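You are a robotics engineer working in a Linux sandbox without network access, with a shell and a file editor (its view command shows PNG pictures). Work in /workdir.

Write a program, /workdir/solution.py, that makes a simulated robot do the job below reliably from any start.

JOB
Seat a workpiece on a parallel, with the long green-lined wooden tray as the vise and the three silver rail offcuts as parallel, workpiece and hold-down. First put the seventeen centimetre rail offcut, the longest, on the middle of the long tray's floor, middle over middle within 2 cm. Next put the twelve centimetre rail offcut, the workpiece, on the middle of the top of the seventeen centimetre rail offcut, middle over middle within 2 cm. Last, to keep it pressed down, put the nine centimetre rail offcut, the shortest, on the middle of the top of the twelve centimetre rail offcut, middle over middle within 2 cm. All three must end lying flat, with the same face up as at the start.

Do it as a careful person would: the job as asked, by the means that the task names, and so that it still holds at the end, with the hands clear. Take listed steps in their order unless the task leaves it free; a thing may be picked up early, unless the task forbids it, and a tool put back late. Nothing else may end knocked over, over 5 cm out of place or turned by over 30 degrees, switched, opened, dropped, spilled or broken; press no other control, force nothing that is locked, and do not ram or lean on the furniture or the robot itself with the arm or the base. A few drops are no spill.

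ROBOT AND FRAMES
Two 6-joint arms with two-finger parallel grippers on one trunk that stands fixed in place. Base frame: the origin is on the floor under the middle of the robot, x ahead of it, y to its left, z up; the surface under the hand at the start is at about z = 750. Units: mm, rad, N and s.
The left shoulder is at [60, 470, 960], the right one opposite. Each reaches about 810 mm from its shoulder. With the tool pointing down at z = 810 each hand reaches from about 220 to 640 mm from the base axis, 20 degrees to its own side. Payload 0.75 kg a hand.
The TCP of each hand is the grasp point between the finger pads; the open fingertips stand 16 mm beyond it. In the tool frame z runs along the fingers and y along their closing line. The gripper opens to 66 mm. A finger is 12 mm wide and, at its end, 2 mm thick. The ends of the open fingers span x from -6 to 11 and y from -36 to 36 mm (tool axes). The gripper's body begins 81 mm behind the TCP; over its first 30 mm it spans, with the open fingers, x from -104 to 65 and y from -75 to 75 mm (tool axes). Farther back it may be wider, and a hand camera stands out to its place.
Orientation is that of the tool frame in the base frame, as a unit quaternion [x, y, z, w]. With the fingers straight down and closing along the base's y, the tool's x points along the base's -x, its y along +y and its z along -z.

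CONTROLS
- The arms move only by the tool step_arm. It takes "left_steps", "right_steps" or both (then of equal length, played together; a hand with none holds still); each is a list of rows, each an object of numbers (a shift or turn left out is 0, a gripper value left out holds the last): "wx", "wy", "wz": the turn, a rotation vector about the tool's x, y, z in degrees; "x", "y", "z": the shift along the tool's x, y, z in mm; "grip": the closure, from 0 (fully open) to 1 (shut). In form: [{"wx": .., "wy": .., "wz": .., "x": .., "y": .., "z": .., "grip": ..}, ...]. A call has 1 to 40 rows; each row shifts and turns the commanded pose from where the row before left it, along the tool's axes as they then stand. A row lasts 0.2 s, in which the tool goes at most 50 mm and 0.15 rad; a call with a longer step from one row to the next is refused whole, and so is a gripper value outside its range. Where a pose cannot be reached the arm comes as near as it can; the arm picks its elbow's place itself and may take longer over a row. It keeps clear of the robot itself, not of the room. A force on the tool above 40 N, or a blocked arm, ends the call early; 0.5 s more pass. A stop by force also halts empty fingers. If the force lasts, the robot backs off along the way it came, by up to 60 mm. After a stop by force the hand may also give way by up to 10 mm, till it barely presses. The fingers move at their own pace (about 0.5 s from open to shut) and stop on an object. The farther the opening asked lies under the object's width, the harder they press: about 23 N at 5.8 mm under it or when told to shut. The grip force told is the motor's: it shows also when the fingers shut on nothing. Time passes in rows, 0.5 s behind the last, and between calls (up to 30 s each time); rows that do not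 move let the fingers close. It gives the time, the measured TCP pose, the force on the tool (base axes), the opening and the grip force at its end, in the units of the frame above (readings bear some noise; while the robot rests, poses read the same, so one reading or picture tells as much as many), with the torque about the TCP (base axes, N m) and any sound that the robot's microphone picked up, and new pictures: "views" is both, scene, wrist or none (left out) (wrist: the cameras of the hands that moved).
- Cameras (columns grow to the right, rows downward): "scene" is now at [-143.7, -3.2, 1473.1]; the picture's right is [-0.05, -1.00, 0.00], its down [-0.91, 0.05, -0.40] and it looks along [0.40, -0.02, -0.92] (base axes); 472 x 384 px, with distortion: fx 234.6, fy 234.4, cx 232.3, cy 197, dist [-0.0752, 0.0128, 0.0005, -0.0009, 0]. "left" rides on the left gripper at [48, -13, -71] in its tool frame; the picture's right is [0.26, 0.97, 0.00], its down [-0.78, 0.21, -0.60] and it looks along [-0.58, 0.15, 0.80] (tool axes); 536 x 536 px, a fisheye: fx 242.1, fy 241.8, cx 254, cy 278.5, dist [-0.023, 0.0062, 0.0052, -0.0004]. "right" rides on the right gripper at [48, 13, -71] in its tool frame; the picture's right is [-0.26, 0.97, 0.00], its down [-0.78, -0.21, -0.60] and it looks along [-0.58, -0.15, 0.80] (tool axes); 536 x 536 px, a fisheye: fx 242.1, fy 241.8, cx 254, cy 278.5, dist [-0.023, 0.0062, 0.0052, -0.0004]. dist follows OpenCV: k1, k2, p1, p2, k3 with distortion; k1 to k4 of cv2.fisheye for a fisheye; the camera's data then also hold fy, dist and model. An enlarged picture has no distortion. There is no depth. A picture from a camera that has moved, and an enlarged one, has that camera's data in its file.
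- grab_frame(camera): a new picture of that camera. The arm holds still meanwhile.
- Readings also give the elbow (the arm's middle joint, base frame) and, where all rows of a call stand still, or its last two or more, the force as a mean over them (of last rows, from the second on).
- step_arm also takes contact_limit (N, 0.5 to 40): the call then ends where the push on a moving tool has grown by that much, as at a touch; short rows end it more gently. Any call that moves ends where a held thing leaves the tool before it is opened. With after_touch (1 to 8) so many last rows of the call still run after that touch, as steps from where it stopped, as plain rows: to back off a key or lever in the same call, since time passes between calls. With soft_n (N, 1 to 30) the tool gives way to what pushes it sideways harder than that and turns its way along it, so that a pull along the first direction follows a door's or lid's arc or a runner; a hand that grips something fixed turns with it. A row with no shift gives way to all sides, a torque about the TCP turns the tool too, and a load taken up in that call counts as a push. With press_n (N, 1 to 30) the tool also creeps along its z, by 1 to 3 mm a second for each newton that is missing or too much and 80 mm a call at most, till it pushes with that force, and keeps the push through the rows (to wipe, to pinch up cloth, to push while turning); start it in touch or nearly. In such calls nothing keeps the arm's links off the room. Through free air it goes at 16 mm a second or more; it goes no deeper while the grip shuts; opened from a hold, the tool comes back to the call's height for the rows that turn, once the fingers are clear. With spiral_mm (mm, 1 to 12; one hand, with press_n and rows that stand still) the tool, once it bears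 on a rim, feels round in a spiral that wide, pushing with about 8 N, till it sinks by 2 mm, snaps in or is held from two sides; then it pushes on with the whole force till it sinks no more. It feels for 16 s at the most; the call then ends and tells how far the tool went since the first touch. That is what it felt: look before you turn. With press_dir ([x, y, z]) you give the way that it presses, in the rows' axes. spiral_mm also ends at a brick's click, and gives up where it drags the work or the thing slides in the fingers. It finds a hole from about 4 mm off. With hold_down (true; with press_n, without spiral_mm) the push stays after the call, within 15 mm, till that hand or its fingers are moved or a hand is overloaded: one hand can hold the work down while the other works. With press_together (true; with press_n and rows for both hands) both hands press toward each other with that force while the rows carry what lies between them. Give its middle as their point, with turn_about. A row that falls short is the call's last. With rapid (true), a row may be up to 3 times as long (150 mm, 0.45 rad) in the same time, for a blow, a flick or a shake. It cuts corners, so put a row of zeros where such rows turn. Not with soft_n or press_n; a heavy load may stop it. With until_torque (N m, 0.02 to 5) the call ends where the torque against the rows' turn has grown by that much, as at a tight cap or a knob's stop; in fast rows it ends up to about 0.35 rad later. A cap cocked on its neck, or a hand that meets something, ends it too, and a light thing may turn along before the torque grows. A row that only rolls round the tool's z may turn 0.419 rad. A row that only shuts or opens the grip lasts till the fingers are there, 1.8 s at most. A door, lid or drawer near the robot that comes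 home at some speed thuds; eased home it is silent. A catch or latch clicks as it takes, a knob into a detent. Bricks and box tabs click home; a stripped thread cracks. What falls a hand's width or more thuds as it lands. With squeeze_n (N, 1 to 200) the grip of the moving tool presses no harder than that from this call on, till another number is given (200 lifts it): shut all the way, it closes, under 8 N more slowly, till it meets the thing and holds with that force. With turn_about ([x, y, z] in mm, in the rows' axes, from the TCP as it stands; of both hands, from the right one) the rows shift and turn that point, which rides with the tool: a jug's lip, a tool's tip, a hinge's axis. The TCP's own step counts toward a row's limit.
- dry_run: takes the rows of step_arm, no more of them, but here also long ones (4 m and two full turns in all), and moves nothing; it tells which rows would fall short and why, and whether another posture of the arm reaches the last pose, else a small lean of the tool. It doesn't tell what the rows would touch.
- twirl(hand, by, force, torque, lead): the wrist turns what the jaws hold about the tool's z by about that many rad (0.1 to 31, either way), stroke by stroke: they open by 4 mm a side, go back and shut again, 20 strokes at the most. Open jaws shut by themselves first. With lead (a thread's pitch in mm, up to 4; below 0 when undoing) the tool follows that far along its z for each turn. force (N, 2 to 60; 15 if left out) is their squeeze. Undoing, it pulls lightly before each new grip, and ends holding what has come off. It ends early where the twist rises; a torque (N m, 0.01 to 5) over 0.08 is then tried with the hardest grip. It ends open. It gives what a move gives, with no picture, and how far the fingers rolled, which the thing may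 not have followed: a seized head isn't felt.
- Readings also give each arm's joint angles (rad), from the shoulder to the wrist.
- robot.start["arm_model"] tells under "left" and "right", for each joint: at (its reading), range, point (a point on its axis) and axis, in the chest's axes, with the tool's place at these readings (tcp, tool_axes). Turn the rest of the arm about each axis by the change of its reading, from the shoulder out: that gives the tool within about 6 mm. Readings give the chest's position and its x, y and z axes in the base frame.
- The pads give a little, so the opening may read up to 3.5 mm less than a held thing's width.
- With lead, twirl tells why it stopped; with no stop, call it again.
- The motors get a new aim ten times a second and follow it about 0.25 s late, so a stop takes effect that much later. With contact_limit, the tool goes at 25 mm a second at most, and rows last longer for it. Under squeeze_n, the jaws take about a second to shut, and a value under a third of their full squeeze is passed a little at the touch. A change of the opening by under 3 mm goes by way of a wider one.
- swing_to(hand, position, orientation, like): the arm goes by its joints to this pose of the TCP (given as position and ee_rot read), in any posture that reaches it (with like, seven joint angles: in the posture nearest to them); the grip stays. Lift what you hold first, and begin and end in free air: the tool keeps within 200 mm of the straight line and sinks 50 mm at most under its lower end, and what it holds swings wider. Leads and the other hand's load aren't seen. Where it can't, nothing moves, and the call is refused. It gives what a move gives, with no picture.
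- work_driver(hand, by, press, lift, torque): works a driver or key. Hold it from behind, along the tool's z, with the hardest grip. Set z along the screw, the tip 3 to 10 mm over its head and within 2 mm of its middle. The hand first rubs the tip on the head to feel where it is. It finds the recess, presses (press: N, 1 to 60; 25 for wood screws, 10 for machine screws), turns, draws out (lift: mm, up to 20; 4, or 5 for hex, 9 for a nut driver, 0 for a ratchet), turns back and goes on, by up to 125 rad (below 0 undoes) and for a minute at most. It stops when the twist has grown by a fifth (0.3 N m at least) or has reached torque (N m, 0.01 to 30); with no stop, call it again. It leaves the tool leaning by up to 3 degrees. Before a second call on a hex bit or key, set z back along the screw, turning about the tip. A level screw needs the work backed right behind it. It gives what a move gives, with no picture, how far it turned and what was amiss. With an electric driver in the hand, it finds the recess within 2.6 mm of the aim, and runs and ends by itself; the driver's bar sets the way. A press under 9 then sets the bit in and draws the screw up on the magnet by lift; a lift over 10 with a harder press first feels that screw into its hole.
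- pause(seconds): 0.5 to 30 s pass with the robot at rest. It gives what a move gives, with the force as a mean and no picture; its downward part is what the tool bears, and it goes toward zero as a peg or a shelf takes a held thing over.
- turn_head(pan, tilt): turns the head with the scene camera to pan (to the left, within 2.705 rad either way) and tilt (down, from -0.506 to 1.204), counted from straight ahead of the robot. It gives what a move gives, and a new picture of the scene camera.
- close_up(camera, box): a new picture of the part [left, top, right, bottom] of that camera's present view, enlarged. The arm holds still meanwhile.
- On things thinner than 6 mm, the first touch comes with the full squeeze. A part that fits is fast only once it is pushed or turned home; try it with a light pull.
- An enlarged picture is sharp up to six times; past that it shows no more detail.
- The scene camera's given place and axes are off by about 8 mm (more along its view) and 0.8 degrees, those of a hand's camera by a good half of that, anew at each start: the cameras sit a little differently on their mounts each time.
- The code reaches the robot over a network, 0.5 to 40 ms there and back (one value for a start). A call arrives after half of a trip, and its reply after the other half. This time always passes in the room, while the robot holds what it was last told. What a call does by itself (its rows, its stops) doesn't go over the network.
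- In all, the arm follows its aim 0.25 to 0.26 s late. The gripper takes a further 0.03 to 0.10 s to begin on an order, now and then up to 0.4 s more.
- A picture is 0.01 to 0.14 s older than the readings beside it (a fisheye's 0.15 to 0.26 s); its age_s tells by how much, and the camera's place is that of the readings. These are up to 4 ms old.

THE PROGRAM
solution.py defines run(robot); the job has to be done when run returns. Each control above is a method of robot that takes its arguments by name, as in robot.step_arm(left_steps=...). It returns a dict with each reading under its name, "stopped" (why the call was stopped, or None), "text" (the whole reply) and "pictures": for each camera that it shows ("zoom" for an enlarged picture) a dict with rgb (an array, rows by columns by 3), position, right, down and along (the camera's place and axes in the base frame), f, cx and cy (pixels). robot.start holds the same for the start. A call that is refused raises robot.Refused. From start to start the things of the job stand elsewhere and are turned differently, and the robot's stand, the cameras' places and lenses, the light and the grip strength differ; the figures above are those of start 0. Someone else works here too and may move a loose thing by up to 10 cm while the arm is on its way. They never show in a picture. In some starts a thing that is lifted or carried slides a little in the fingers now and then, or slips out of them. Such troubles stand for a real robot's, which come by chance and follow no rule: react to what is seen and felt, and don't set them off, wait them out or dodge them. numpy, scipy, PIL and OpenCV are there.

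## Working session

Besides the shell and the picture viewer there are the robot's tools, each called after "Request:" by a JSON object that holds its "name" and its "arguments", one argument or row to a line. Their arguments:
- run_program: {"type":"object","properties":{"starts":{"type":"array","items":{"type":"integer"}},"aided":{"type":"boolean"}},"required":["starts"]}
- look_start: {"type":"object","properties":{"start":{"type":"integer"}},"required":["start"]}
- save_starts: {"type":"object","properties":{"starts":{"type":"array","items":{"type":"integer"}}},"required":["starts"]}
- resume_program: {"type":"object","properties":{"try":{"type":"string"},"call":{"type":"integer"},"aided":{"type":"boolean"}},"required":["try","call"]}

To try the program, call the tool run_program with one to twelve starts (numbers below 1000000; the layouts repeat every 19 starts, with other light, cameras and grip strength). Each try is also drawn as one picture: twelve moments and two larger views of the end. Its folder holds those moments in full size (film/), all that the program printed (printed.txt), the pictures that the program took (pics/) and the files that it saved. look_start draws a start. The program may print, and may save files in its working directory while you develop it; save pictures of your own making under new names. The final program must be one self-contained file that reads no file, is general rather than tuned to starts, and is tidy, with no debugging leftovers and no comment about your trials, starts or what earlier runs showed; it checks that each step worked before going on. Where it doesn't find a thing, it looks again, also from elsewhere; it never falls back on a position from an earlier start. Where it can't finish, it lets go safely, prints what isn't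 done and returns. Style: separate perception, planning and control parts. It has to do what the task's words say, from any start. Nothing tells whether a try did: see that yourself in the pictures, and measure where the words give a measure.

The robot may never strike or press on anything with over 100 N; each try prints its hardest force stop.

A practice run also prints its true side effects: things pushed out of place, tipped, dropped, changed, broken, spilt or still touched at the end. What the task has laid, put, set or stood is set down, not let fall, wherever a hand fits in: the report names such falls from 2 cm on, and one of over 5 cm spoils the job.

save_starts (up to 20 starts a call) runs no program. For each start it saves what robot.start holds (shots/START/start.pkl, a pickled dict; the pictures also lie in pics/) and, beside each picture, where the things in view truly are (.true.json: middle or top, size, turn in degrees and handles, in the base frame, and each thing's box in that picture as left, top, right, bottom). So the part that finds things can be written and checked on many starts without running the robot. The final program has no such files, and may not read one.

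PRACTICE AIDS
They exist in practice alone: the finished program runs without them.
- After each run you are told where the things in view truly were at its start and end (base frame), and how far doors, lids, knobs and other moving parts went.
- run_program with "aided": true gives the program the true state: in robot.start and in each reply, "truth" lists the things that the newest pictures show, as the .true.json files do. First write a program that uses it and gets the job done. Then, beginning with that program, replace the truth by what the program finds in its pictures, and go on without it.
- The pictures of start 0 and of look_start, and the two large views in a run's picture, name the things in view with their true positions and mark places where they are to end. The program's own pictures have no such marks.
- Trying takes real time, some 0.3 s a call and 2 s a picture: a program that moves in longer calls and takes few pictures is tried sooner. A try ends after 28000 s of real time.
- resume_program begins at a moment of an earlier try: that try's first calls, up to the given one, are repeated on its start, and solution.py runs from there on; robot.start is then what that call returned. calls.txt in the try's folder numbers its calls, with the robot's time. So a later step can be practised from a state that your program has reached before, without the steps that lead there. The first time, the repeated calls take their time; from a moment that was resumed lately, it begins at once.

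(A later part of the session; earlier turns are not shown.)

View /workdir/dev/a.png

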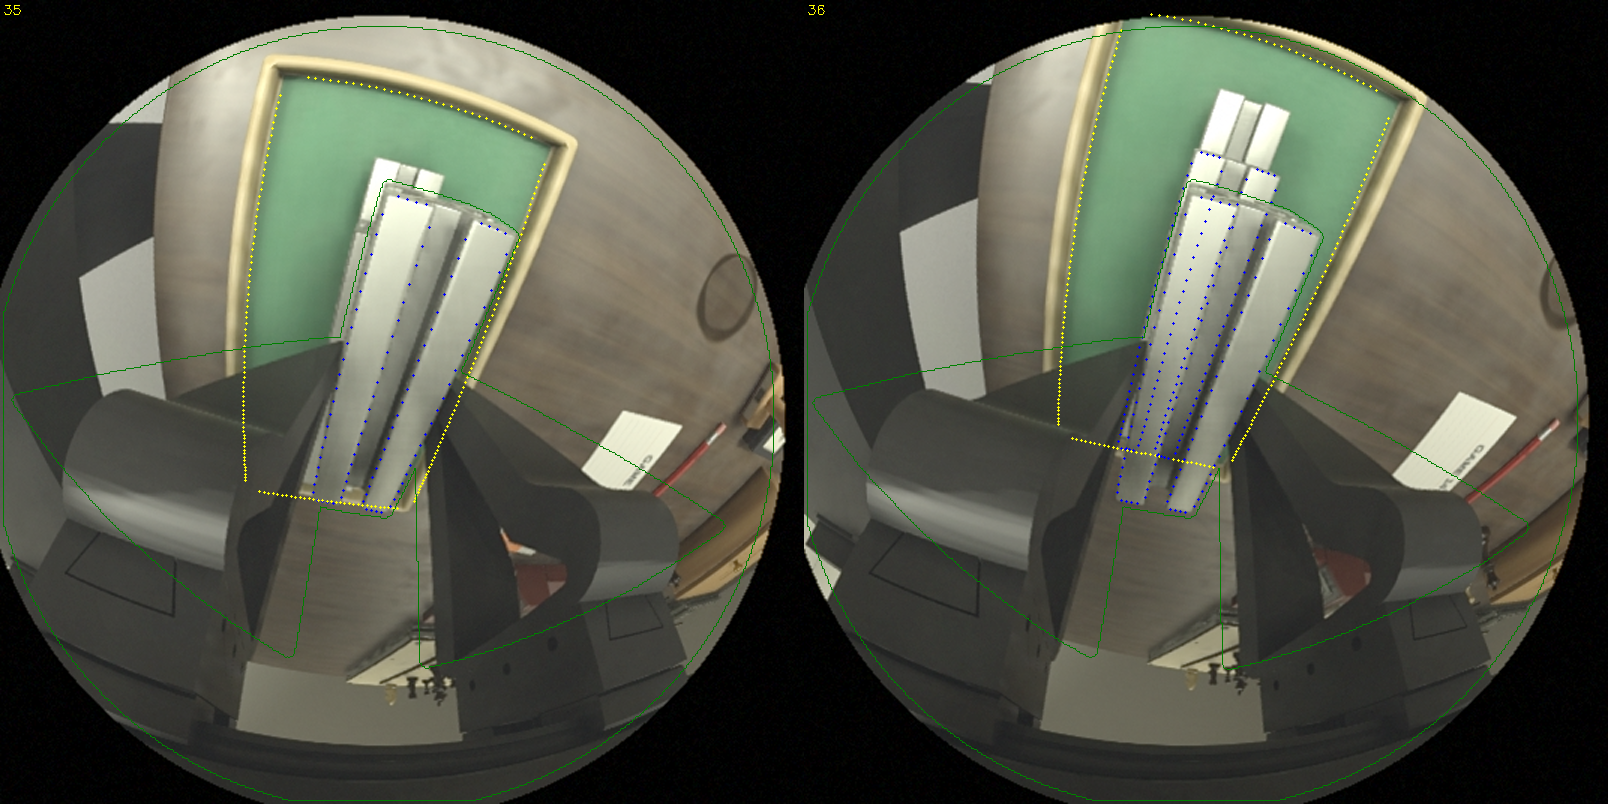

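```bash
cd /workdir && wc -l dev/p*.py dev/harness.py && cat dev/build.sh && cat dev/p0_head.py
```

```text
  109 dev/p0_head.py
  428 dev/p1_perc.py
  222 dev/p2_plan.py
  572 dev/p3_ctrl.py
    8 dev/pa.py
    5 dev/pb.py
   24 dev/probe1.py
   86 dev/harness.py
 1454 total
#!/bin/bash
cd /workdir
cat dev/p0_head.py dev/p1_perc.py dev/p2_plan.py dev/p3_ctrl.py > solution.py
for extra in "$@"; do cat dev/$extra.py >> solution.py; done
python -m py_compile solution.py && wc -l solution.py
"""Seat a workpiece on a parallel: stack three rail offcuts in the middle of the long tray.

The head camera finds the tray and the rails roughly. The hand cameras then fit models of
them to the edges in their pictures and guide each grasp and each set-down.

Lengths are mm and angles rad. A pose is a 4x4 matrix. A rail's frame lies in its middle and
the tray's in the middle of its floor, each with x along its length and z up.
"""
from dataclasses import dataclass, replace
from itertools import islice, product

import cv2
import numpy as np
from scipy.ndimage import gaussian_filter1d, maximum_filter1d
from scipy.optimize import least_squares
from scipy.spatial.transform import Rotation

LENGTHS = (170, 120, 90)            # the rails, from the bottom of the stack up
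SIDE = 25.0                         # a rail's width and height
HALF = SIDE / 2
SLOT = 3.6                          # half the width of the slot in each face of a rail
TABLE_Z = 750.0
FLOOR_Z = 755.0                     # the tray's floor
FLOOR_HALF = (117.0, 57.0)
TRAY_HALF = (125.0, 65.0)
RIM = 11.0                          # the rim's height over the floor
JAW_MAX = 66.0
DEG = np.pi / 180
FLIP = np.diag([-1.0, -1.0, 1.0, 1.0])   # a rail or the tray, end for end


class Trouble(Exception):
    """A step did not work; the text tells what was seen or felt."""


# ----------------------------------------------------------------------------- geometry

def make_pose(position=(0, 0, 0), turn=(0, 0, 0)):
    """The pose of a position and a rotation vector."""
    pose = np.eye(4)
    pose[:3, :3] = cv2.Rodrigues(np.array(turn, float))[0]
    pose[:3, 3] = position
    return pose


def level_pose(position, heading):
    return make_pose(position, (0, 0, heading))


def inverse(pose):
    result = np.eye(4)
    result[:3, :3] = pose[:3, :3].T
    result[:3, 3] = -pose[:3, :3].T @ pose[:3, 3]
    return result


def carry(pose, points):
    """Points given in the frame of the pose, in the outer frame."""
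    return np.asarray(points, float) @ pose[:3, :3].T + pose[:3, 3]


def raised(pose, height):
    return make_pose((0, 0, height)) @ pose


def heading_of(pose):
    return np.arctan2(pose[1, 0], pose[0, 0])


def tilt_of(pose):
    return np.arccos(np.clip(pose[2, 2], -1, 1))


def levelled(pose):
    return level_pose(pose[:3, 3], heading_of(pose))


def aligned(pose, other):
    """The pose or its end-for-end twin, whichever points more like the other pose."""
    return pose if pose[:3, 0] @ other[:3, 0] >= 0 else pose @ FLIP


def turn_between(start, goal):
    """The rotation vector, in the outer frame, that turns start into goal."""
    return Rotation.from_matrix(goal[:3, :3] @ start[:3, :3].T).as_rotvec()


def distance(one, other):
    """The horizontal distance of two poses."""
    return float(np.hypot(*(one[:2, 3] - other[:2, 3])))


def straight_path(start, goal, step, turn_step):
    """Evenly spaced poses after start, up to and with goal."""
    shift, turn = goal[:3, 3] - start[:3, 3], turn_between(start, goal)
    count = max(1, int(np.ceil(max(np.linalg.norm(shift) / step,
                                   np.linalg.norm(turn) / turn_step))))
    path = []
    for part in np.arange(1, count + 1) / count:
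        pose = make_pose(turn=turn * part) @ start
        pose[:3, 3] = start[:3, 3] + shift * part
        path.append(pose)
    return path


def grid(*axes):
    """All combinations of the values, one in each row."""
    return np.array(list(product(*axes)), float)
```

```bash
cd /workdir && sed -n 1,330p dev/p1_perc.py
```

```text
# --------------------------------------------------------------------------- perception

# Outline of a fingertip as the hand camera sees it: tool x, distance behind the pad, tool z.
FINGER_OUTLINE = np.array([(-5.6, 0, -8.0), (-1.3, 0, 16.0), (8.0, 0, 16.0),
                           (8.0, 2.8, 16.0), (13.3, 11.8, -8.0)])
FISHEYE_RADIUS = 262                # px; a hand camera's picture is dark beyond
FAINTEST_EDGE = 0.05                # step in log brightness that still counts as an edge
BARE_SLOPE = 0.025                  # log brightness per mm; grain and gloss stay below it


@dataclass
class Play:
    """How a rail may lie off the pose at which it is expected."""
    offsets: np.ndarray             # the shifts and turns that are tried
    slack: tuple                    # how far beyond them it may be off: along, up, and in pitch


LYING = Play(grid(np.linspace(-20, 20, 15), np.linspace(-9, 9, 15), np.linspace(-9, 9, 7),
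                  [0], [0], np.linspace(-3, 3, 3) * DEG), (20, 8, 6 * DEG))
GRIPPED = Play(grid([0], np.linspace(-3, 3, 7), np.linspace(-10, 4, 8),
                    [0], np.linspace(-15, 15, 11) * DEG, [0]), (0.5, 8, 6 * DEG))
STACKED = Play(grid(np.linspace(-12, 12, 13), np.linspace(-7, 7, 15), [0],
                    [0], [0], np.linspace(-6, 6, 7) * DEG), (20, 1, 0.3 * DEG))


def sample(image, pixels):
    """The image's values at these pixels, which may come in any shape."""
    flat = pixels.reshape(-1, 2).astype(np.float32)
    padded = np.resize(flat, (-(-len(flat) // 1024), 1024, 2))
    values = cv2.remap(image, padded, None, cv2.INTER_LINEAR, borderMode=cv2.BORDER_REPLICATE)
    layers = image.shape[2:]
    return values.reshape(-1, *layers)[:len(flat)].reshape(pixels.shape[:-1] + layers)


class View:
    """A picture with its lens and its camera's pose."""

    def __init__(self, picture):
        axes = np.column_stack([picture["right"], picture["down"], picture["along"]])
        self.pose = make_pose(picture["position"], Rotation.from_matrix(axes).as_rotvec())
        self.focal = np.array([picture["f"], picture.get("fy", picture["f"])])
        self.centre = np.array([picture["cx"], picture["cy"]])
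        self.fisheye = picture.get("model") == "fisheye"
        self.dist = np.array(picture.get("dist", np.zeros(5)), float)
        colours = cv2.GaussianBlur(np.asarray(picture["rgb"], np.float32), (0, 0), 0.9)
        self.red, self.green, self.blue = cv2.split(np.log(colours + 12))
        self.light = np.log(colours.min(axis=2) + 12)      # silver outshines any colour here
        self.colour = np.ptp([self.red, self.green, self.blue], axis=0)
        self.outline = np.dstack([self.light, -0.5 * self.light, -self.colour])   # on any ground
        self.clear = np.zeros_like(self.light)      # 1 where nothing hides the table
        self.clear[2:-2, 2:-2] = 1
        if self.fisheye:
            rows, columns = np.indices(self.light.shape)
            outside = np.hypot(columns - self.centre[0], rows - self.centre[1]) > FISHEYE_RADIUS
            self.clear[outside] = 0

    def project(self, points):
        """The pixels of points in the base frame."""
        local = (np.asarray(points, float) - self.pose[:3, 3]) @ self.pose[:3, :3]
        if self.fisheye:
            radius = np.hypot(local[..., 0], local[..., 1]) + 1e-9
            angle = np.arctan2(radius, local[..., 2])
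            flat = local[..., :2] * (angle * self._stretch(angle) / radius)[..., None]
        else:
            flat = local[..., :2] / np.maximum(local[..., 2:], 1.0)
            square = (flat ** 2).sum(axis=-1, keepdims=True)
            flat = flat * (1 + self.dist[0] * square + self.dist[1] * square ** 2)
        return flat * self.focal + self.centre

    def _stretch(self, angle):
        return np.polyval([*self.dist[3::-1], 1], np.minimum(angle, 1.3) ** 2)

    def sees(self, pixels):
        return sample(self.clear, pixels) > 0.99

    def hide(self, corners):
        """Marks the convex body with these corners as standing in the way of the view."""
        share = np.linspace(0, 1, 8)[:, None, None, None]
        pixels = self.project(share * corners[:, None] + (1 - share) * corners[None])
        hull = cv2.convexHull(pixels.reshape(-1, 2).astype(np.int32))
        cv2.fillConvexPoly(self.clear, hull, 0)
        cv2.polylines(self.clear, [hull], True, 0, 5)

    def plan_pixels(self, frame, xs, ys):
        """The pixels of a grid in the frame's xy plane, with x down the rows."""
        x, y = np.meshgrid(xs, ys, indexing="ij")
        return self.project(carry(frame, np.stack([x, y, np.zeros_like(x)], axis=-1)))


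@dataclass
class Edges:
    """Points on a thing's straight edges, in its own frame."""
    points: np.ndarray
    along: np.ndarray
    rising: np.ndarray              # across the edge, toward its side of higher values
    group: np.ndarray

    @staticmethod
    def of(lines, spacing):
        """Samples lines given as (start, end, rising, group)."""
        rows = []
        for start, end, rising, group in lines:
            start, end = np.array(start, float), np.array(end, float)
            length = np.linalg.norm(end - start)
            count = max(4, int(length / spacing))
            rows += [(start + (end - start) * (i + 0.5) / count, (end - start) / length,
                      rising, group) for i in range(count)]
        return Edges(*map(np.array, zip(*rows)))

    def in_view(self, view, pose):
        """Each point's pixel, its edge's normal in the picture, and pixels per mm across it."""
        pixels = view.project(carry(pose, self.points))
        tangent = view.project(carry(pose, self.points + self.along)) - pixels
        normal = tangent[:, ::-1] * (1, -1) / np.linalg.norm(tangent, axis=1, keepdims=True)
        scale = ((view.project(carry(pose, self.points + self.rising)) - pixels) * normal).sum(1)
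        return pixels, normal * np.sign(scale)[:, None], np.abs(scale)


@dataclass
class Fit:
    pose: np.ndarray
    support: dict                   # per group of edges, the share of points borne out
    shown: dict                     # per group of edges, the share of points in view


def rail_edges(length, spacing=4.0):
    """The borders of the two bright bands on top of a rail."""
    end = length / 2
    lines = []
    for side in (-1, 1):
        for y, rising, group in ((HALF, -1, "side"), (SLOT, 1, "slot")):
            lines.append(((2 - end, side * y, HALF), (end - 2, side * y, HALF),
                          (0, side * rising, 0), group))
        for x, group in ((-end, "back"), (end, "front")):
            lines.append(((x, side * (SLOT + 1), HALF), (x, side * (HALF - 1), HALF),
                          (-np.sign(x), 0, 0), group))
    return Edges.of(lines, spacing)


def tray_edges(eye):
    """The border of the green as seen from eye (tray frame): a wall's foot, or the rim's top."""
    lines = []
    for axis, side in product((0, 1), (-1, 1)):
        outward, along = np.eye(3)[axis] * side, np.eye(3)[1 - axis]
        middle = outward * FLOOR_HALF[axis]
        if eye @ outward > FLOOR_HALF[axis]:
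            middle[2] = RIM - 1
        reach = along * (FLOOR_HALF[1 - axis] - 8)
        lines.append((middle - reach, middle + reach, -outward, ("end", "side")[axis]))
    return Edges.of(lines, 3.0)


def finger_outline(width, side):
    x, behind, z = FINGER_OUTLINE.T
    return np.column_stack([x, side * (width / 2 + behind), z])


def finger_edges(width):
    lines = []
    for side in (-1, 1):
        heel, far, near, outer, back = finger_outline(width, side)
        lines += [(heel, far, (-1, 0, 0), side), (far, near, (0, -side, 0), side),
                  (outer, back, (1, 0, 0), side)]
    return Edges.of(lines, 1.2)


def hide_fingers(view, tool, width):
    for side in (-1, 1):
        heel, far, near, outer, back = finger_outline(width, side)
        roots = [far + 3 * (heel - far), outer + 3 * (back - outer) + (8, 0, 0)]
        view.hide(carry(tool, [far, near, outer, *roots]))


def hide_rail(view, rail, length):
    view.hide(carry(rail, grid((-length / 2, length / 2), (-HALF, HALF), (-HALF, HALF))))


def nearest_edges(image, pixels, normal, reach):
    """How far along its normal (px) each pixel's edge lies, and how strong it is there."""
    steps = np.arange(-reach.max() - 1.5, reach.max() + 1.6, 0.5)
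    line = pixels[:, None] + normal[:, None] * steps[:, None]
    beside = (normal[:, ::-1] * (1.2, -1.2))[:, None]
    profile = sum(sample(image, line + k * beside) for k in (-1, 0, 1)) / 3
    rise, steps = np.atleast_3d(profile[:, 4:] - profile[:, :-4]).max(axis=2), steps[2:-2]
    weight = np.clip(1 - 0.5 * (steps / reach[:, None]) ** 2, 0, 1)
    weight[np.abs(steps) > reach[:, None]] = 0
    peak = (rise[:, 1:-1] >= rise[:, :-2]) & (rise[:, 1:-1] > rise[:, 2:])
    merit = (np.sqrt(np.maximum(rise, 0)) * weight)[:, 1:-1] * peak
    rows, best = np.arange(len(pixels)), merit.argmax(axis=1)
    before, at, after = (rise[rows, best + k] for k in range(3))
    fraction = np.clip(0.5 * (after - before) / np.maximum(2 * at - before - after, 1e-6), -1, 1)
    return steps[best + 1] + 0.5 * fraction, np.where(merit[rows, best] > 0, at, 0)


def fit_edges(view, image, edges, guess, spread, reaches):
    """Moves a model from its guessed pose onto the edges of the image.

    spread tells how far the guess may be off along and about the model's own axes, reaches
    how far (mm) from the model edges are sought in each round.
    """
    spread, state, pose = np.array(spread, float), np.zeros(6), guess

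    def pose_at(values):
        return guess @ make_pose(*np.split(values * spread, 2))

    def misfit(values):
        off = ((view.project(carry(pose_at(values), edges.points[used])) - aim) * across).sum(1)
        return np.concatenate([off * np.sqrt(weight), values * 1.5])

    for reach in reaches:
        pixels, normal, scale = edges.in_view(view, pose)
        span = np.clip(reach * scale, 2.0, 30.0)
        offset, strength = nearest_edges(image, pixels, normal, span)
        used = view.sees(pixels) & (strength > FAINTEST_EDGE)
        if used.sum() < 12:
            break
        aim, across = (pixels + normal * offset[:, None])[used], normal[used]
        weight = np.ones(used.sum())
        for _ in range(3):
            state = least_squares(misfit, state, method="lm", max_nfev=30).x
            off = misfit(state)[:-6] / np.sqrt(weight)
            weight = 1 / (1 + (off / (0.3 * span[used])) ** 2) ** 2
        pose = pose_at(state)
    pixels, normal, scale = edges.in_view(view, pose)
    offset, strength = nearest_edges(image, pixels, normal, np.clip(1.5 * scale, 2.5, 30.0))
    shown = view.sees(pixels)
    good = shown & (strength > FAINTEST_EDGE) & (np.abs(offset) < np.maximum(1.2, 0.8 * scale))
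    groups = {name: edges.group == name for name in set(edges.group.tolist())}
    support = {name: good[of].sum() / max(shown[of].sum(), 1) for name, of in groups.items()}
    return Fit(pose, support, {name: shown[of].mean() for name, of in groups.items()})


def best_match(view, image, edges, guess, offsets):
    """The guess, shifted and turned by that offset which best puts the model on edges."""
    poses = np.array([guess @ make_pose(offset[:3], offset[3:]) for offset in offsets])
    smooth = cv2.GaussianBlur(image, (0, 0), 1.5)
    sizes = {name: (edges.group == name).sum() for name in set(edges.group.tolist())}
    weight = np.array([sizes[name] ** -0.5 for name in edges.group.tolist()])
    normal = edges.in_view(view, guess)[1]
    pixels = view.project(np.einsum("kij,nj->kni", poses[:, :3, :3], edges.points)
                          + poses[:, None, :3, 3])
    rise = sample(smooth, pixels + 2 * normal) - sample(smooth, pixels - 2 * normal)
    merit = np.tanh(np.atleast_3d(rise).max(axis=2) / 0.2) * view.sees(pixels)
    return poses[(merit @ weight).argmax()]


def see_fingers(view, tool, width):
    """The tool's pose that puts the fingertips where the picture shows them, or None."""
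    edges = finger_edges(width)
    offsets = grid(range(-12, 13), range(-10, 11), range(-10, 13, 2), [0], [0], [0])
    guess = best_match(view, view.green, edges, tool, offsets)
    fit = fit_edges(view, view.green, edges, guess, (4, 4, 4, *[0.3 * DEG] * 3), (2, 1.5, 1))
    return fit.pose if min(fit.support.values()) > 0.6 else None


def guess_tray(view, middle, reach):
    """The level pose for which most green-to-wood borders around middle vote."""
    step = 2.0
    ticks = np.arange(-reach, reach + step, step)
    pixels = view.plan_pixels(make_pose((*middle, FLOOR_Z)), ticks, ticks)
    greenness = np.minimum(view.green - view.red, view.green - view.blue)
    green = cv2.GaussianBlur((sample(greenness, pixels) > 0.17).astype(np.float32), (0, 0), 1.5)
    wood = (sample(view.red - view.blue, pixels) > 0.2) & view.sees(pixels)
    slope = np.stack(np.gradient(green), axis=-1)
    border = (np.abs(green - 0.5) < 0.2) & (cv2.dilate(wood.astype(np.uint8), np.ones((5, 5))) > 0)
    points = ticks[np.argwhere(border)]
    inward = slope[border] / (np.linalg.norm(slope[border], axis=1, keepdims=True) + 1e-9)
    best, best_votes = None, 60
    for heading in np.arange(0, np.pi, 1.5 * DEG):
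        axes = level_pose((0, 0, 0), heading)[:2, :2]
        local, facing = points @ axes, inward @ axes
        place, votes, among = np.zeros(2), 0, np.ones(len(points), bool)
        for axis in (1, 0):
            voters = among & (np.abs(facing[:, axis]) > 0.96)
            asked = local[voters, axis] + np.sign(facing[voters, axis]) * FLOOR_HALF[axis]
            tally = np.histogram(asked, np.append(ticks, ticks[-1] + step) - step / 2)[0]
            tally = gaussian_filter1d(tally.astype(float), 2.5) * 2.5 * np.sqrt(2 * np.pi)
            place[axis], votes = ticks[tally.argmax()], votes + tally.max()
            among = np.abs(local[:, axis] - place[axis]) < FLOOR_HALF[axis]
        if votes > best_votes:
            best, best_votes = level_pose((*(middle + axes @ place), FLOOR_Z), heading), votes
    return best


def fit_tray(view, guess, slack, reaches, needs_end=True):
    """The tray's pose near the guess, or None. slack: how far height and tilt may be off."""
    edges = tray_edges(carry(inverse(guess), view.pose[:3, 3]))
    spread = 30 if needs_end else 0.5, 30, slack[0], slack[1], slack[1], 10 * DEG
    fit = fit_edges(view, view.green - view.red, edges, guess, spread, reaches)
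    sides = fit.support["side"] > 0.6 and fit.shown["side"] > 0.15
    end = fit.support["end"] * fit.shown["end"] > 0.06
    return fit.pose if sides and (end or not needs_end and fit.shown["end"] < 0.15) else None


def find_tray(view, middle, reach, slack):
    guess = guess_tray(view, np.array(middle, float), reach)
    return None if guess is None else fit_tray(view, guess, slack, (15, 10, 6, 3, 2))


def stripe_evidence(plan):
    """Per cell of a plan (1 mm cells), how much the row around it looks like a rail's top."""
    rise = np.tanh(gaussian_filter1d(plan, 1.0, axis=1, order=1) / 0.05)
    up, down = maximum_filter1d(rise, 3, axis=1), maximum_filter1d(-rise, 3, axis=1)
    outer = np.minimum(np.roll(up, 12, axis=1), np.roll(down, -12, axis=1))
    slot = np.minimum(np.roll(down, 3, axis=1), np.roll(up, -3, axis=1))
    return 0.55 * outer + 0.45 * slot


def stripe_candidates(view, middle, z, reach, most=8):
    """Level poses, in the plane at height z, of places that look like part of a rail's top."""
    ticks = np.arange(-reach, reach + 1.0)
    pixels = view.plan_pixels(make_pose((*middle, z)), ticks, ticks)
    grey = (view.sees(pixels) & (sample(view.colour, pixels) < 0.4)).astype(np.float32)
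    plan = np.dstack([sample(view.light, pixels), cv2.blur(grey, (15, 15))])
    size, found = int(2.83 * reach) | 1, []
    for heading in np.arange(0, np.pi, 4 * DEG):
        axes = level_pose((0, 0, 0), heading)[:2, :2]
        back = np.column_stack([axes[::-1, ::-1], reach - axes[::-1].sum(axis=1) * (size // 2)])
        turned = cv2.warpAffine(plan, back, (size, size),
                                flags=cv2.INTER_LINEAR | cv2.WARP_INVERSE_MAP)
        merit = stripe_evidence(cv2.blur(turned[..., 0], (1, 9))) * (turned[..., 1] > 0.8)
        merit = cv2.blur(merit, (1, 70))
        for cell in np.argwhere((merit > 0.5) & (merit == cv2.dilate(merit, np.ones((41, 9))))):
            place = middle + axes @ (cell - size // 2)
            found.append((merit[tuple(cell)], level_pose((*place, z), heading)))
    kept = []
    for _, pose in sorted(found, key=lambda entry: -entry[0]):
        offsets = (np.abs(carry(inverse(other), pose[:3, 3])) for other in kept)
        if len(kept) < most and not any(x < 45 and y < 6 for x, y, _ in offsets):
```

```bash
cd /workdir && sed -n 331,700p dev/p1_perc.py
```

```text
            kept.append(pose)
    return kept


def slide_to_ends(view, stripe, length, scales):
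    """The pose of a rail of this length on a stripe; it may look smaller or larger by scales."""
    best, best_merit = None, -np.inf
    xs, ys = np.arange(-220, 221.0), np.arange(-18, 19.0)
    bands = (np.abs(ys) > SLOT + 1) & (np.abs(ys) < HALF - 1)
    for turn in np.arange(-4, 4.1, 1.0) * DEG:
        frame = stripe @ level_pose((0, 0, 0), turn)
        plan = sample(view.light, view.plan_pixels(frame, xs, ys))
        total = np.cumsum(stripe_evidence(cv2.blur(plan, (1, 3)))[:, len(ys) // 2])
        rise = np.tanh(gaussian_filter1d(plan[:, bands].mean(axis=1), 1.2, order=1) / 0.08)
        for span in sorted({round(length * scale) for scale in scales}):
            first = np.arange(len(xs) // 2 - span, len(xs) // 2)
            last = first + span
            beyond = total[first - 3] - total[first - 18] + total[last + 18] - total[last + 3]
            ends = np.maximum(rise, -rise / 2)[first] + np.maximum(-rise, rise / 2)[last]
            merit = 2 * (total[last] - total[first]) / span - beyond / 30 + ends / 2
            if merit.max() > best_merit:
                best_merit, best = merit.max(), frame.copy()
                top = carry(frame, (xs[first[merit.argmax()]] + span / 2, 0, 0))
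                eye = view.pose[:3, 3]
                best[:3, 3] = eye + (top - eye) * length / span - (0, 0, HALF)
    return best


def fit_rail(view, image, guess, length, slack, reaches):
    """Fits a rail near the guess. slack: how far it may be off along, up, and in pitch."""
    along, up, pitch = slack
    return fit_edges(view, image, rail_edges(length), guess,
                     (along, 20, up, 0.1 * DEG, pitch, 10 * DEG), reaches)


def rail_merit(fit, ends):
    """From 0 to 1, how well the picture bears out a rail and so many of its ends."""
    tips = sorted((fit.support[end] * (fit.shown[end] > 0.4) for end in ("back", "front")),
                  reverse=True)[:ends]
    if fit.shown["side"] < 0.2 or fit.support["side"] < 0.5 or min(tips) < 0.5:
        return 0.0
    return 0.45 * fit.support["side"] + 0.3 * fit.support["slot"] + 0.25 * np.mean(tips)


def find_rails(view, middle, reach, tops, lengths):
    """The poses, by length, of the rails around middle whose top lies near one of tops."""
    scales = np.arange(0.88, 1.13, 0.04) if view.fisheye else np.arange(0.96, 1.09, 0.03)
    slack = 20, 8, (6 if view.fisheye else 0.5) * DEG
    candidates = []
    for top in tops:
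        stripes = stripe_candidates(view, np.array(middle), top, reach)
        for stripe, length in product(stripes, lengths):
            guess = slide_to_ends(view, stripe, length, scales)
            fit = fit_rail(view, view.outline, guess, length, slack, (4, 3, 2, 1.5))
            candidates.append((rail_merit(fit, ends=2), length, fit.pose))
    found = {}
    for merit, length, pose in sorted(candidates, key=lambda entry: -entry[0]):
        if merit > 0.88 and pose[2, 3] > TABLE_Z - 25:
            found.setdefault(length, pose)
    return found


def track_rail(view, guess, length, play):
    """The pose of a rail that is within this play of the guess, or None."""
    image = view.outline if play is GRIPPED else view.light
    starts = guess, best_match(view, image, rail_edges(length), guess, play.offsets)
    fits = [fit_rail(view, image, start, length, play.slack, (3, 2, 1.5)) for start in starts]
    fit = max(fits, key=lambda fit: rail_merit(fit, ends=1) + 0.1 * rail_merit(fit, ends=2))
    return fit.pose if rail_merit(fit, ends=1) > (0.85 if play is STACKED else 0.78) else None


def find_stacked(view, seat, length):
    """The pose of a rail on this seat, or None.

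    From above, the rail below looks much the same; but a fit that may sink goes down to it.
    """
    rail = track_rail(view, seat, length, STACKED)
    if rail is None:
        return None
    free = fit_rail(view, view.light, rail, length, (20, 15, 0.3 * DEG), (4, 3, 2, 1.5))
    return rail if abs(free.pose[2, 3] - seat[2, 3]) < HALF else None


def is_missing(view, rail, length):
    """Whether the view shows that a rail, of which little may be in sight, is not there."""
    fit = fit_edges(view, view.light, rail_edges(length, 1.0), rail,
                    (3, 3, 0.3, 0.1 * DEG, 0.1 * DEG, 0.1 * DEG), (4, 3, 2))
    return fit.shown["side"] * length > 4 and fit.support["side"] + fit.support["slot"] < 1


def is_bare(view, frame, half_length, half_width):
    """Whether no edge of anything crosses this rectangle of the frame's xy plane."""
    pixels = view.plan_pixels(frame, np.arange(-half_length, half_length + 1.0),
                              np.arange(-half_width, half_width + 1.0))
    plans = (cv2.GaussianBlur(sample(channel, pixels), (0, 0), 2)
             for channel in (view.red, view.green, view.blue))
    steepest = max(np.hypot(*np.gradient(plan)).max() for plan in plans)
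    return view.sees(pixels).all() and steepest < BARE_SLOPE
```

```bash
cd /workdir && cat dev/p2_plan.py
```

```text
# ----------------------------------------------------------------------------- planning

PAD = np.array([3.0, 0.0, 6.0])     # the middle of the pads' contact, in the tool frame
DOWN = np.diag([-1.0, 1.0, -1.0, 1.0])   # fingers down, camera looking ahead along x
SHOULDER, ELBOW, WRIST = 1, 2, 4    # places in the list of an arm's six joints
ROOM = 0.095                        # that a plan leaves to the joints' stops
PITCHES = np.arange(0, 31, 5) * DEG
LEANS = np.arange(0, 31, 5) * DEG
APPROACH = 110.0                    # the hand comes and goes along its fingers for so long
CARRY_GAP = 22.0                    # between a carried rail and the top of the stack
HOVER_GAP = 11.0                    # under a rail that is being lined up with its seat
LOWEST_CARRY = TABLE_Z + 42 + HALF  # clears the small things on the table
SPOT_GAP = 40.0                     # from the tray's wall to a rail that is laid aside


class Chain:
    """An arm's kinematics, from the model that the robot gives."""

    def __init__(self, model, chest):
        self.live = [i for i, axis in enumerate(model["axis"]) if any(axis)]
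        axes = np.array(model["axis"])[self.live] @ chest[:3, :3].T
        self.axes = axes / np.linalg.norm(axes, axis=1, keepdims=True)
        self.points = carry(chest, np.array(model["point"])[self.live])
        self.rest = np.array(model["at"])[self.live]
        self.low, self.high = np.array(model["range"])[self.live].T
        turn = Rotation.from_matrix(np.array(model["tool_axes"]).T).as_rotvec()
        self.tool = chest @ make_pose(model["tcp"], turn)
        self.shoulder = self.points[SHOULDER]
        self.wrist = carry(inverse(self.tool), self.points[WRIST])
        links = np.diff(self.points[[SHOULDER, ELBOW, WRIST]], axis=0)
        self.span = np.linalg.norm(links, axis=1).sum()

    def _links(self, joints):
        links = [np.eye(4)]
        for axis, point, angle in zip(self.axes, self.points, joints - self.rest):
            step = make_pose(turn=axis * angle)
            step[:3, 3] = point - step[:3, :3] @ point
            links.append(links[-1] @ step)
        return np.array(links[1:])

    def pose(self, joints):
        return self._links(joints)[-1] @ self.tool

    def solve(self, pose, seed):
        """The joint angles near seed that give this pose, or None."""
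        if np.linalg.norm(carry(pose, self.wrist) - self.shoulder) > self.span:
            return None
        joints = np.array(seed, float)
        for _ in range(30):
            links = self._links(joints)
            now = links[-1] @ self.tool
            error = np.concatenate([pose[:3, 3] - now[:3, 3], 200 * turn_between(now, pose)])
            if np.abs(error).max() < 0.02:
                return (joints + np.pi) % (2 * np.pi) - np.pi
            axes = np.einsum("kij,kj->ki", links[:, :3, :3], self.axes)
            points = np.einsum("kij,kj->ki", links[:, :3, :3], self.points) + links[:, :3, 3]
            jacobian = np.hstack([np.cross(axes, now[:3, 3] - points), 200 * axes]).T
            step = np.linalg.lstsq(jacobian, error, rcond=1e-4)[0]
            joints += step * min(1, 0.4 / np.abs(step[:-1]).max(initial=1e-9))
        return None

    def allows(self, joints, room):
        """Whether the joints keep this room to their stops and from being stretched out."""
        return (joints is not None and min(joints[ELBOW] - 0.3, joints[WRIST]) > 5 * room
                and (joints > self.low + room).all() and (joints < self.high - room).all())


@dataclass
class Plan:
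    """How one arm moves a rail from start to goal. The hand faces along the rail's x."""
    arm: "Arm"
    start: np.ndarray
    goal: np.ndarray
    seat: np.ndarray                # where the rail belongs in the end; the goal may be a stop
    pitch: float                    # the fingers point ahead by this much, to reach farther
    lean: float = 0.0               # and aside at the start, to get under the robot's deck
    askew: float = 35 * DEG         # the least angle at which the rail crosses the tray's rim

    @property
    def to_seat(self):
        return distance(self.goal, self.seat) < 1

    def hand(self, rail, back=0.0):
        """The hand's pose that grips this rail's middle, or one so far back from it."""
        grip = make_pose((0, 0, 2.5 + 14 * np.tan(abs(self.lean))), (0, -self.pitch, 0))
        return rail @ grip @ DOWN @ make_pose(-PAD - (0, 0, back))

    @property
    def taken(self):
        """The rail's pose once the fingers, which may lean, have turned it square to them."""
        return self.start @ make_pose(turn=(self.lean, 0, 0))

    def aloft(self, rail):
        """The pose at carrying height over this one."""
        highest = max(self.start[2, 3], self.seat[2, 3])
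        return at_height(rail, max(LOWEST_CARRY, highest + CARRY_GAP))

    def way(self):
        """The carried rail's poses, up to one from which the camera sees the tray's near end.

        A rail that slips and lands along an edge rolls onto another face. So it crosses the
        rim at an angle, and it comes over the stack lengthwise.
        """
        stops = [self.goal @ make_pose((-20 - 150 * self.pitch, 0, 0))] if self.to_seat else []
        if stops and self.seat[2, 3] > FLOOR_Z + SIDE and distance(self.start, self.seat) > 40:
            stops.insert(0, self.goal @ make_pose((-TRAY_HALF[0] - 25, 0, 0)))
        stops = stops or [self.goal]
        lifted = self.aloft(self.taken @ make_pose((0, 0, APPROACH)))
        stops = [*across_rim(lifted, stops[0], self.seat, self.askew), *stops]
        return [lifted, *map(self.aloft, stops)]

    def route(self):
        """The hand's poses, from the approach to the retreat."""
        rails = [self.taken, *self.way(), self.aloft(self.goal), self.goal]
        return [self.hand(self.taken, APPROACH), *map(self.hand, rails),
                self.hand(self.goal, APPROACH)]

    def strain(self):
        """How awkward the arm's postures are on the route; inf if it cannot take them."""
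        postures = []
        for hand in self.route():
            postures.append(self.arm.posture(hand, postures[-1] if postures else None, ROOM))
            if postures[-1] is None:
                return np.inf
        postures = np.array(postures)
        if np.abs(np.diff(postures, axis=0)).max() > 0.9 * np.pi:
            return np.inf
        roll = postures[:, -1]
        return (6 * self.pitch + 1 / postures[:, ELBOW].min()
                + 0.15 * np.abs(roll).max() + 0.2 * np.abs(np.diff(roll)).sum())


def at_height(pose, z):
    return level_pose((*pose[:2, 3], z), heading_of(pose))


def across_rim(start, goal, tray, angle):
    """The pose, if one is needed, that turns a rail across the rim where its way leads in."""
    for pose in straight_path(start, goal, 4, 1):
        local = inverse(tray) @ pose
        inside = TRAY_HALF - np.abs(local[:2, 3])
        if inside.min() > 12:
            break
        if inside.min() > 4:
            wall = inside.argmin()
            nose_in = -np.sign(local[wall, 3] * local[wall, 1])
            lacking = angle - np.arcsin(-np.sign(local[wall, 3]) * local[wall, 0])
            turned = pose @ level_pose((0, 0, 0), nose_in * lacking)
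            return [turned] if 0 < lacking < 1.8 * angle else []
    return []


def vantage(arm, point, height):
    """A hand pose from which the camera sees this point of the table, clear of the fingers."""
    way = np.asarray(point) - arm.chain.shoulder[:2]
    facing = level_pose((*point, TABLE_Z), np.arctan2(way[1], way[0]))
    for pitch in np.arange(0, 51, 5) * DEG:
        hand = facing @ make_pose(turn=(0, -pitch, 0)) @ make_pose((38, 0, height)) @ DOWN
        if arm.posture(hand, room=ROOM) is not None:
            return hand
    raise Trouble(f"the {arm.side} hand cannot look at {np.round(point)}")


def transfers(arms, start, goal, seat):
    """The ways, easiest first, in which these arms can carry a rail from start to goal."""
    plans = []
    for arm, first, last in product(arms, (start, start @ FLIP), (goal, goal @ FLIP)):
        pitched = (Plan(arm, first, last, seat, pitch) for pitch in PITCHES)
        plans += islice((plan for plan in pitched if plan.strain() < np.inf), 1)
    return sorted(plans, key=Plan.strain)


def relays(arm, arms, start, spots, seat):
    """The ways, easiest first, to those spots from which one of the arms can reach the seat."""
    pairs = []
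    for spot in spots:
        there = transfers([arm], start, spot, seat)[:1]
        pairs += product(there, transfers(arms, spot, seat, seat)[:1] if there else [])
    return [there for there, onward in sorted(pairs, key=lambda pair: sum(map(Plan.strain, pair)))]


def first_workable(plans, passed):
    """The first plan that keeps clear of the robot, leaning away from it if need be, or None.

    So many plans are passed over and come last.
    """
    plans = list(np.roll(plans[:4], -passed))
    tight = [replace(plan, askew=0.0, lean=-np.sign(plan.start[0, 1]) * lean)
             for lean, plan in product(LEANS, plans)]
    for plan in plans + tight:
        if plan.strain() < np.inf and plan.arm.keeps_clear(plan.route()):
            return plan
    return None


def spots_around_tray():
    """Poses in the tray's frame where a rail might be laid on the table, next to a wall."""
    spots = []
    for quarter, side in product((0, 1), (0, 2)):
        wall = level_pose((0, 0, TABLE_Z + HALF - FLOOR_Z), (quarter + side) * np.pi / 2)
        slides = np.arange(-90, 91, 30) if quarter == 0 else (-30, 0, 30)
        spots += [wall @ make_pose((x, TRAY_HALF[1 - quarter] + SPOT_GAP, 0)) for x in slides]
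    return spots


def is_seated(rail, seat):
    """Whether a rail lies flat on its seat, well within the job's 2 cm and safe from tipping."""
    along, across, up = np.abs(carry(inverse(seat), rail[:3, 3]))
    return along < 13 and across < 6 and up < 7 and tilt_of(rail) < 6 * DEG


def resting(rail):
    """A measured rail, taken as level unless it clearly lies aslant."""
    return levelled(rail) if tilt_of(rail) < 6 * DEG else rail


def misalignment(rail, seat):
    """How far (mm) a rail over its seat is off across it, or in the lie of its ends."""
    local = np.abs(inverse(seat) @ rail)
    return max(local[0, 3] / 2, local[1, 3], 40 * local[1, 0], 30 * local[2, 0])
```

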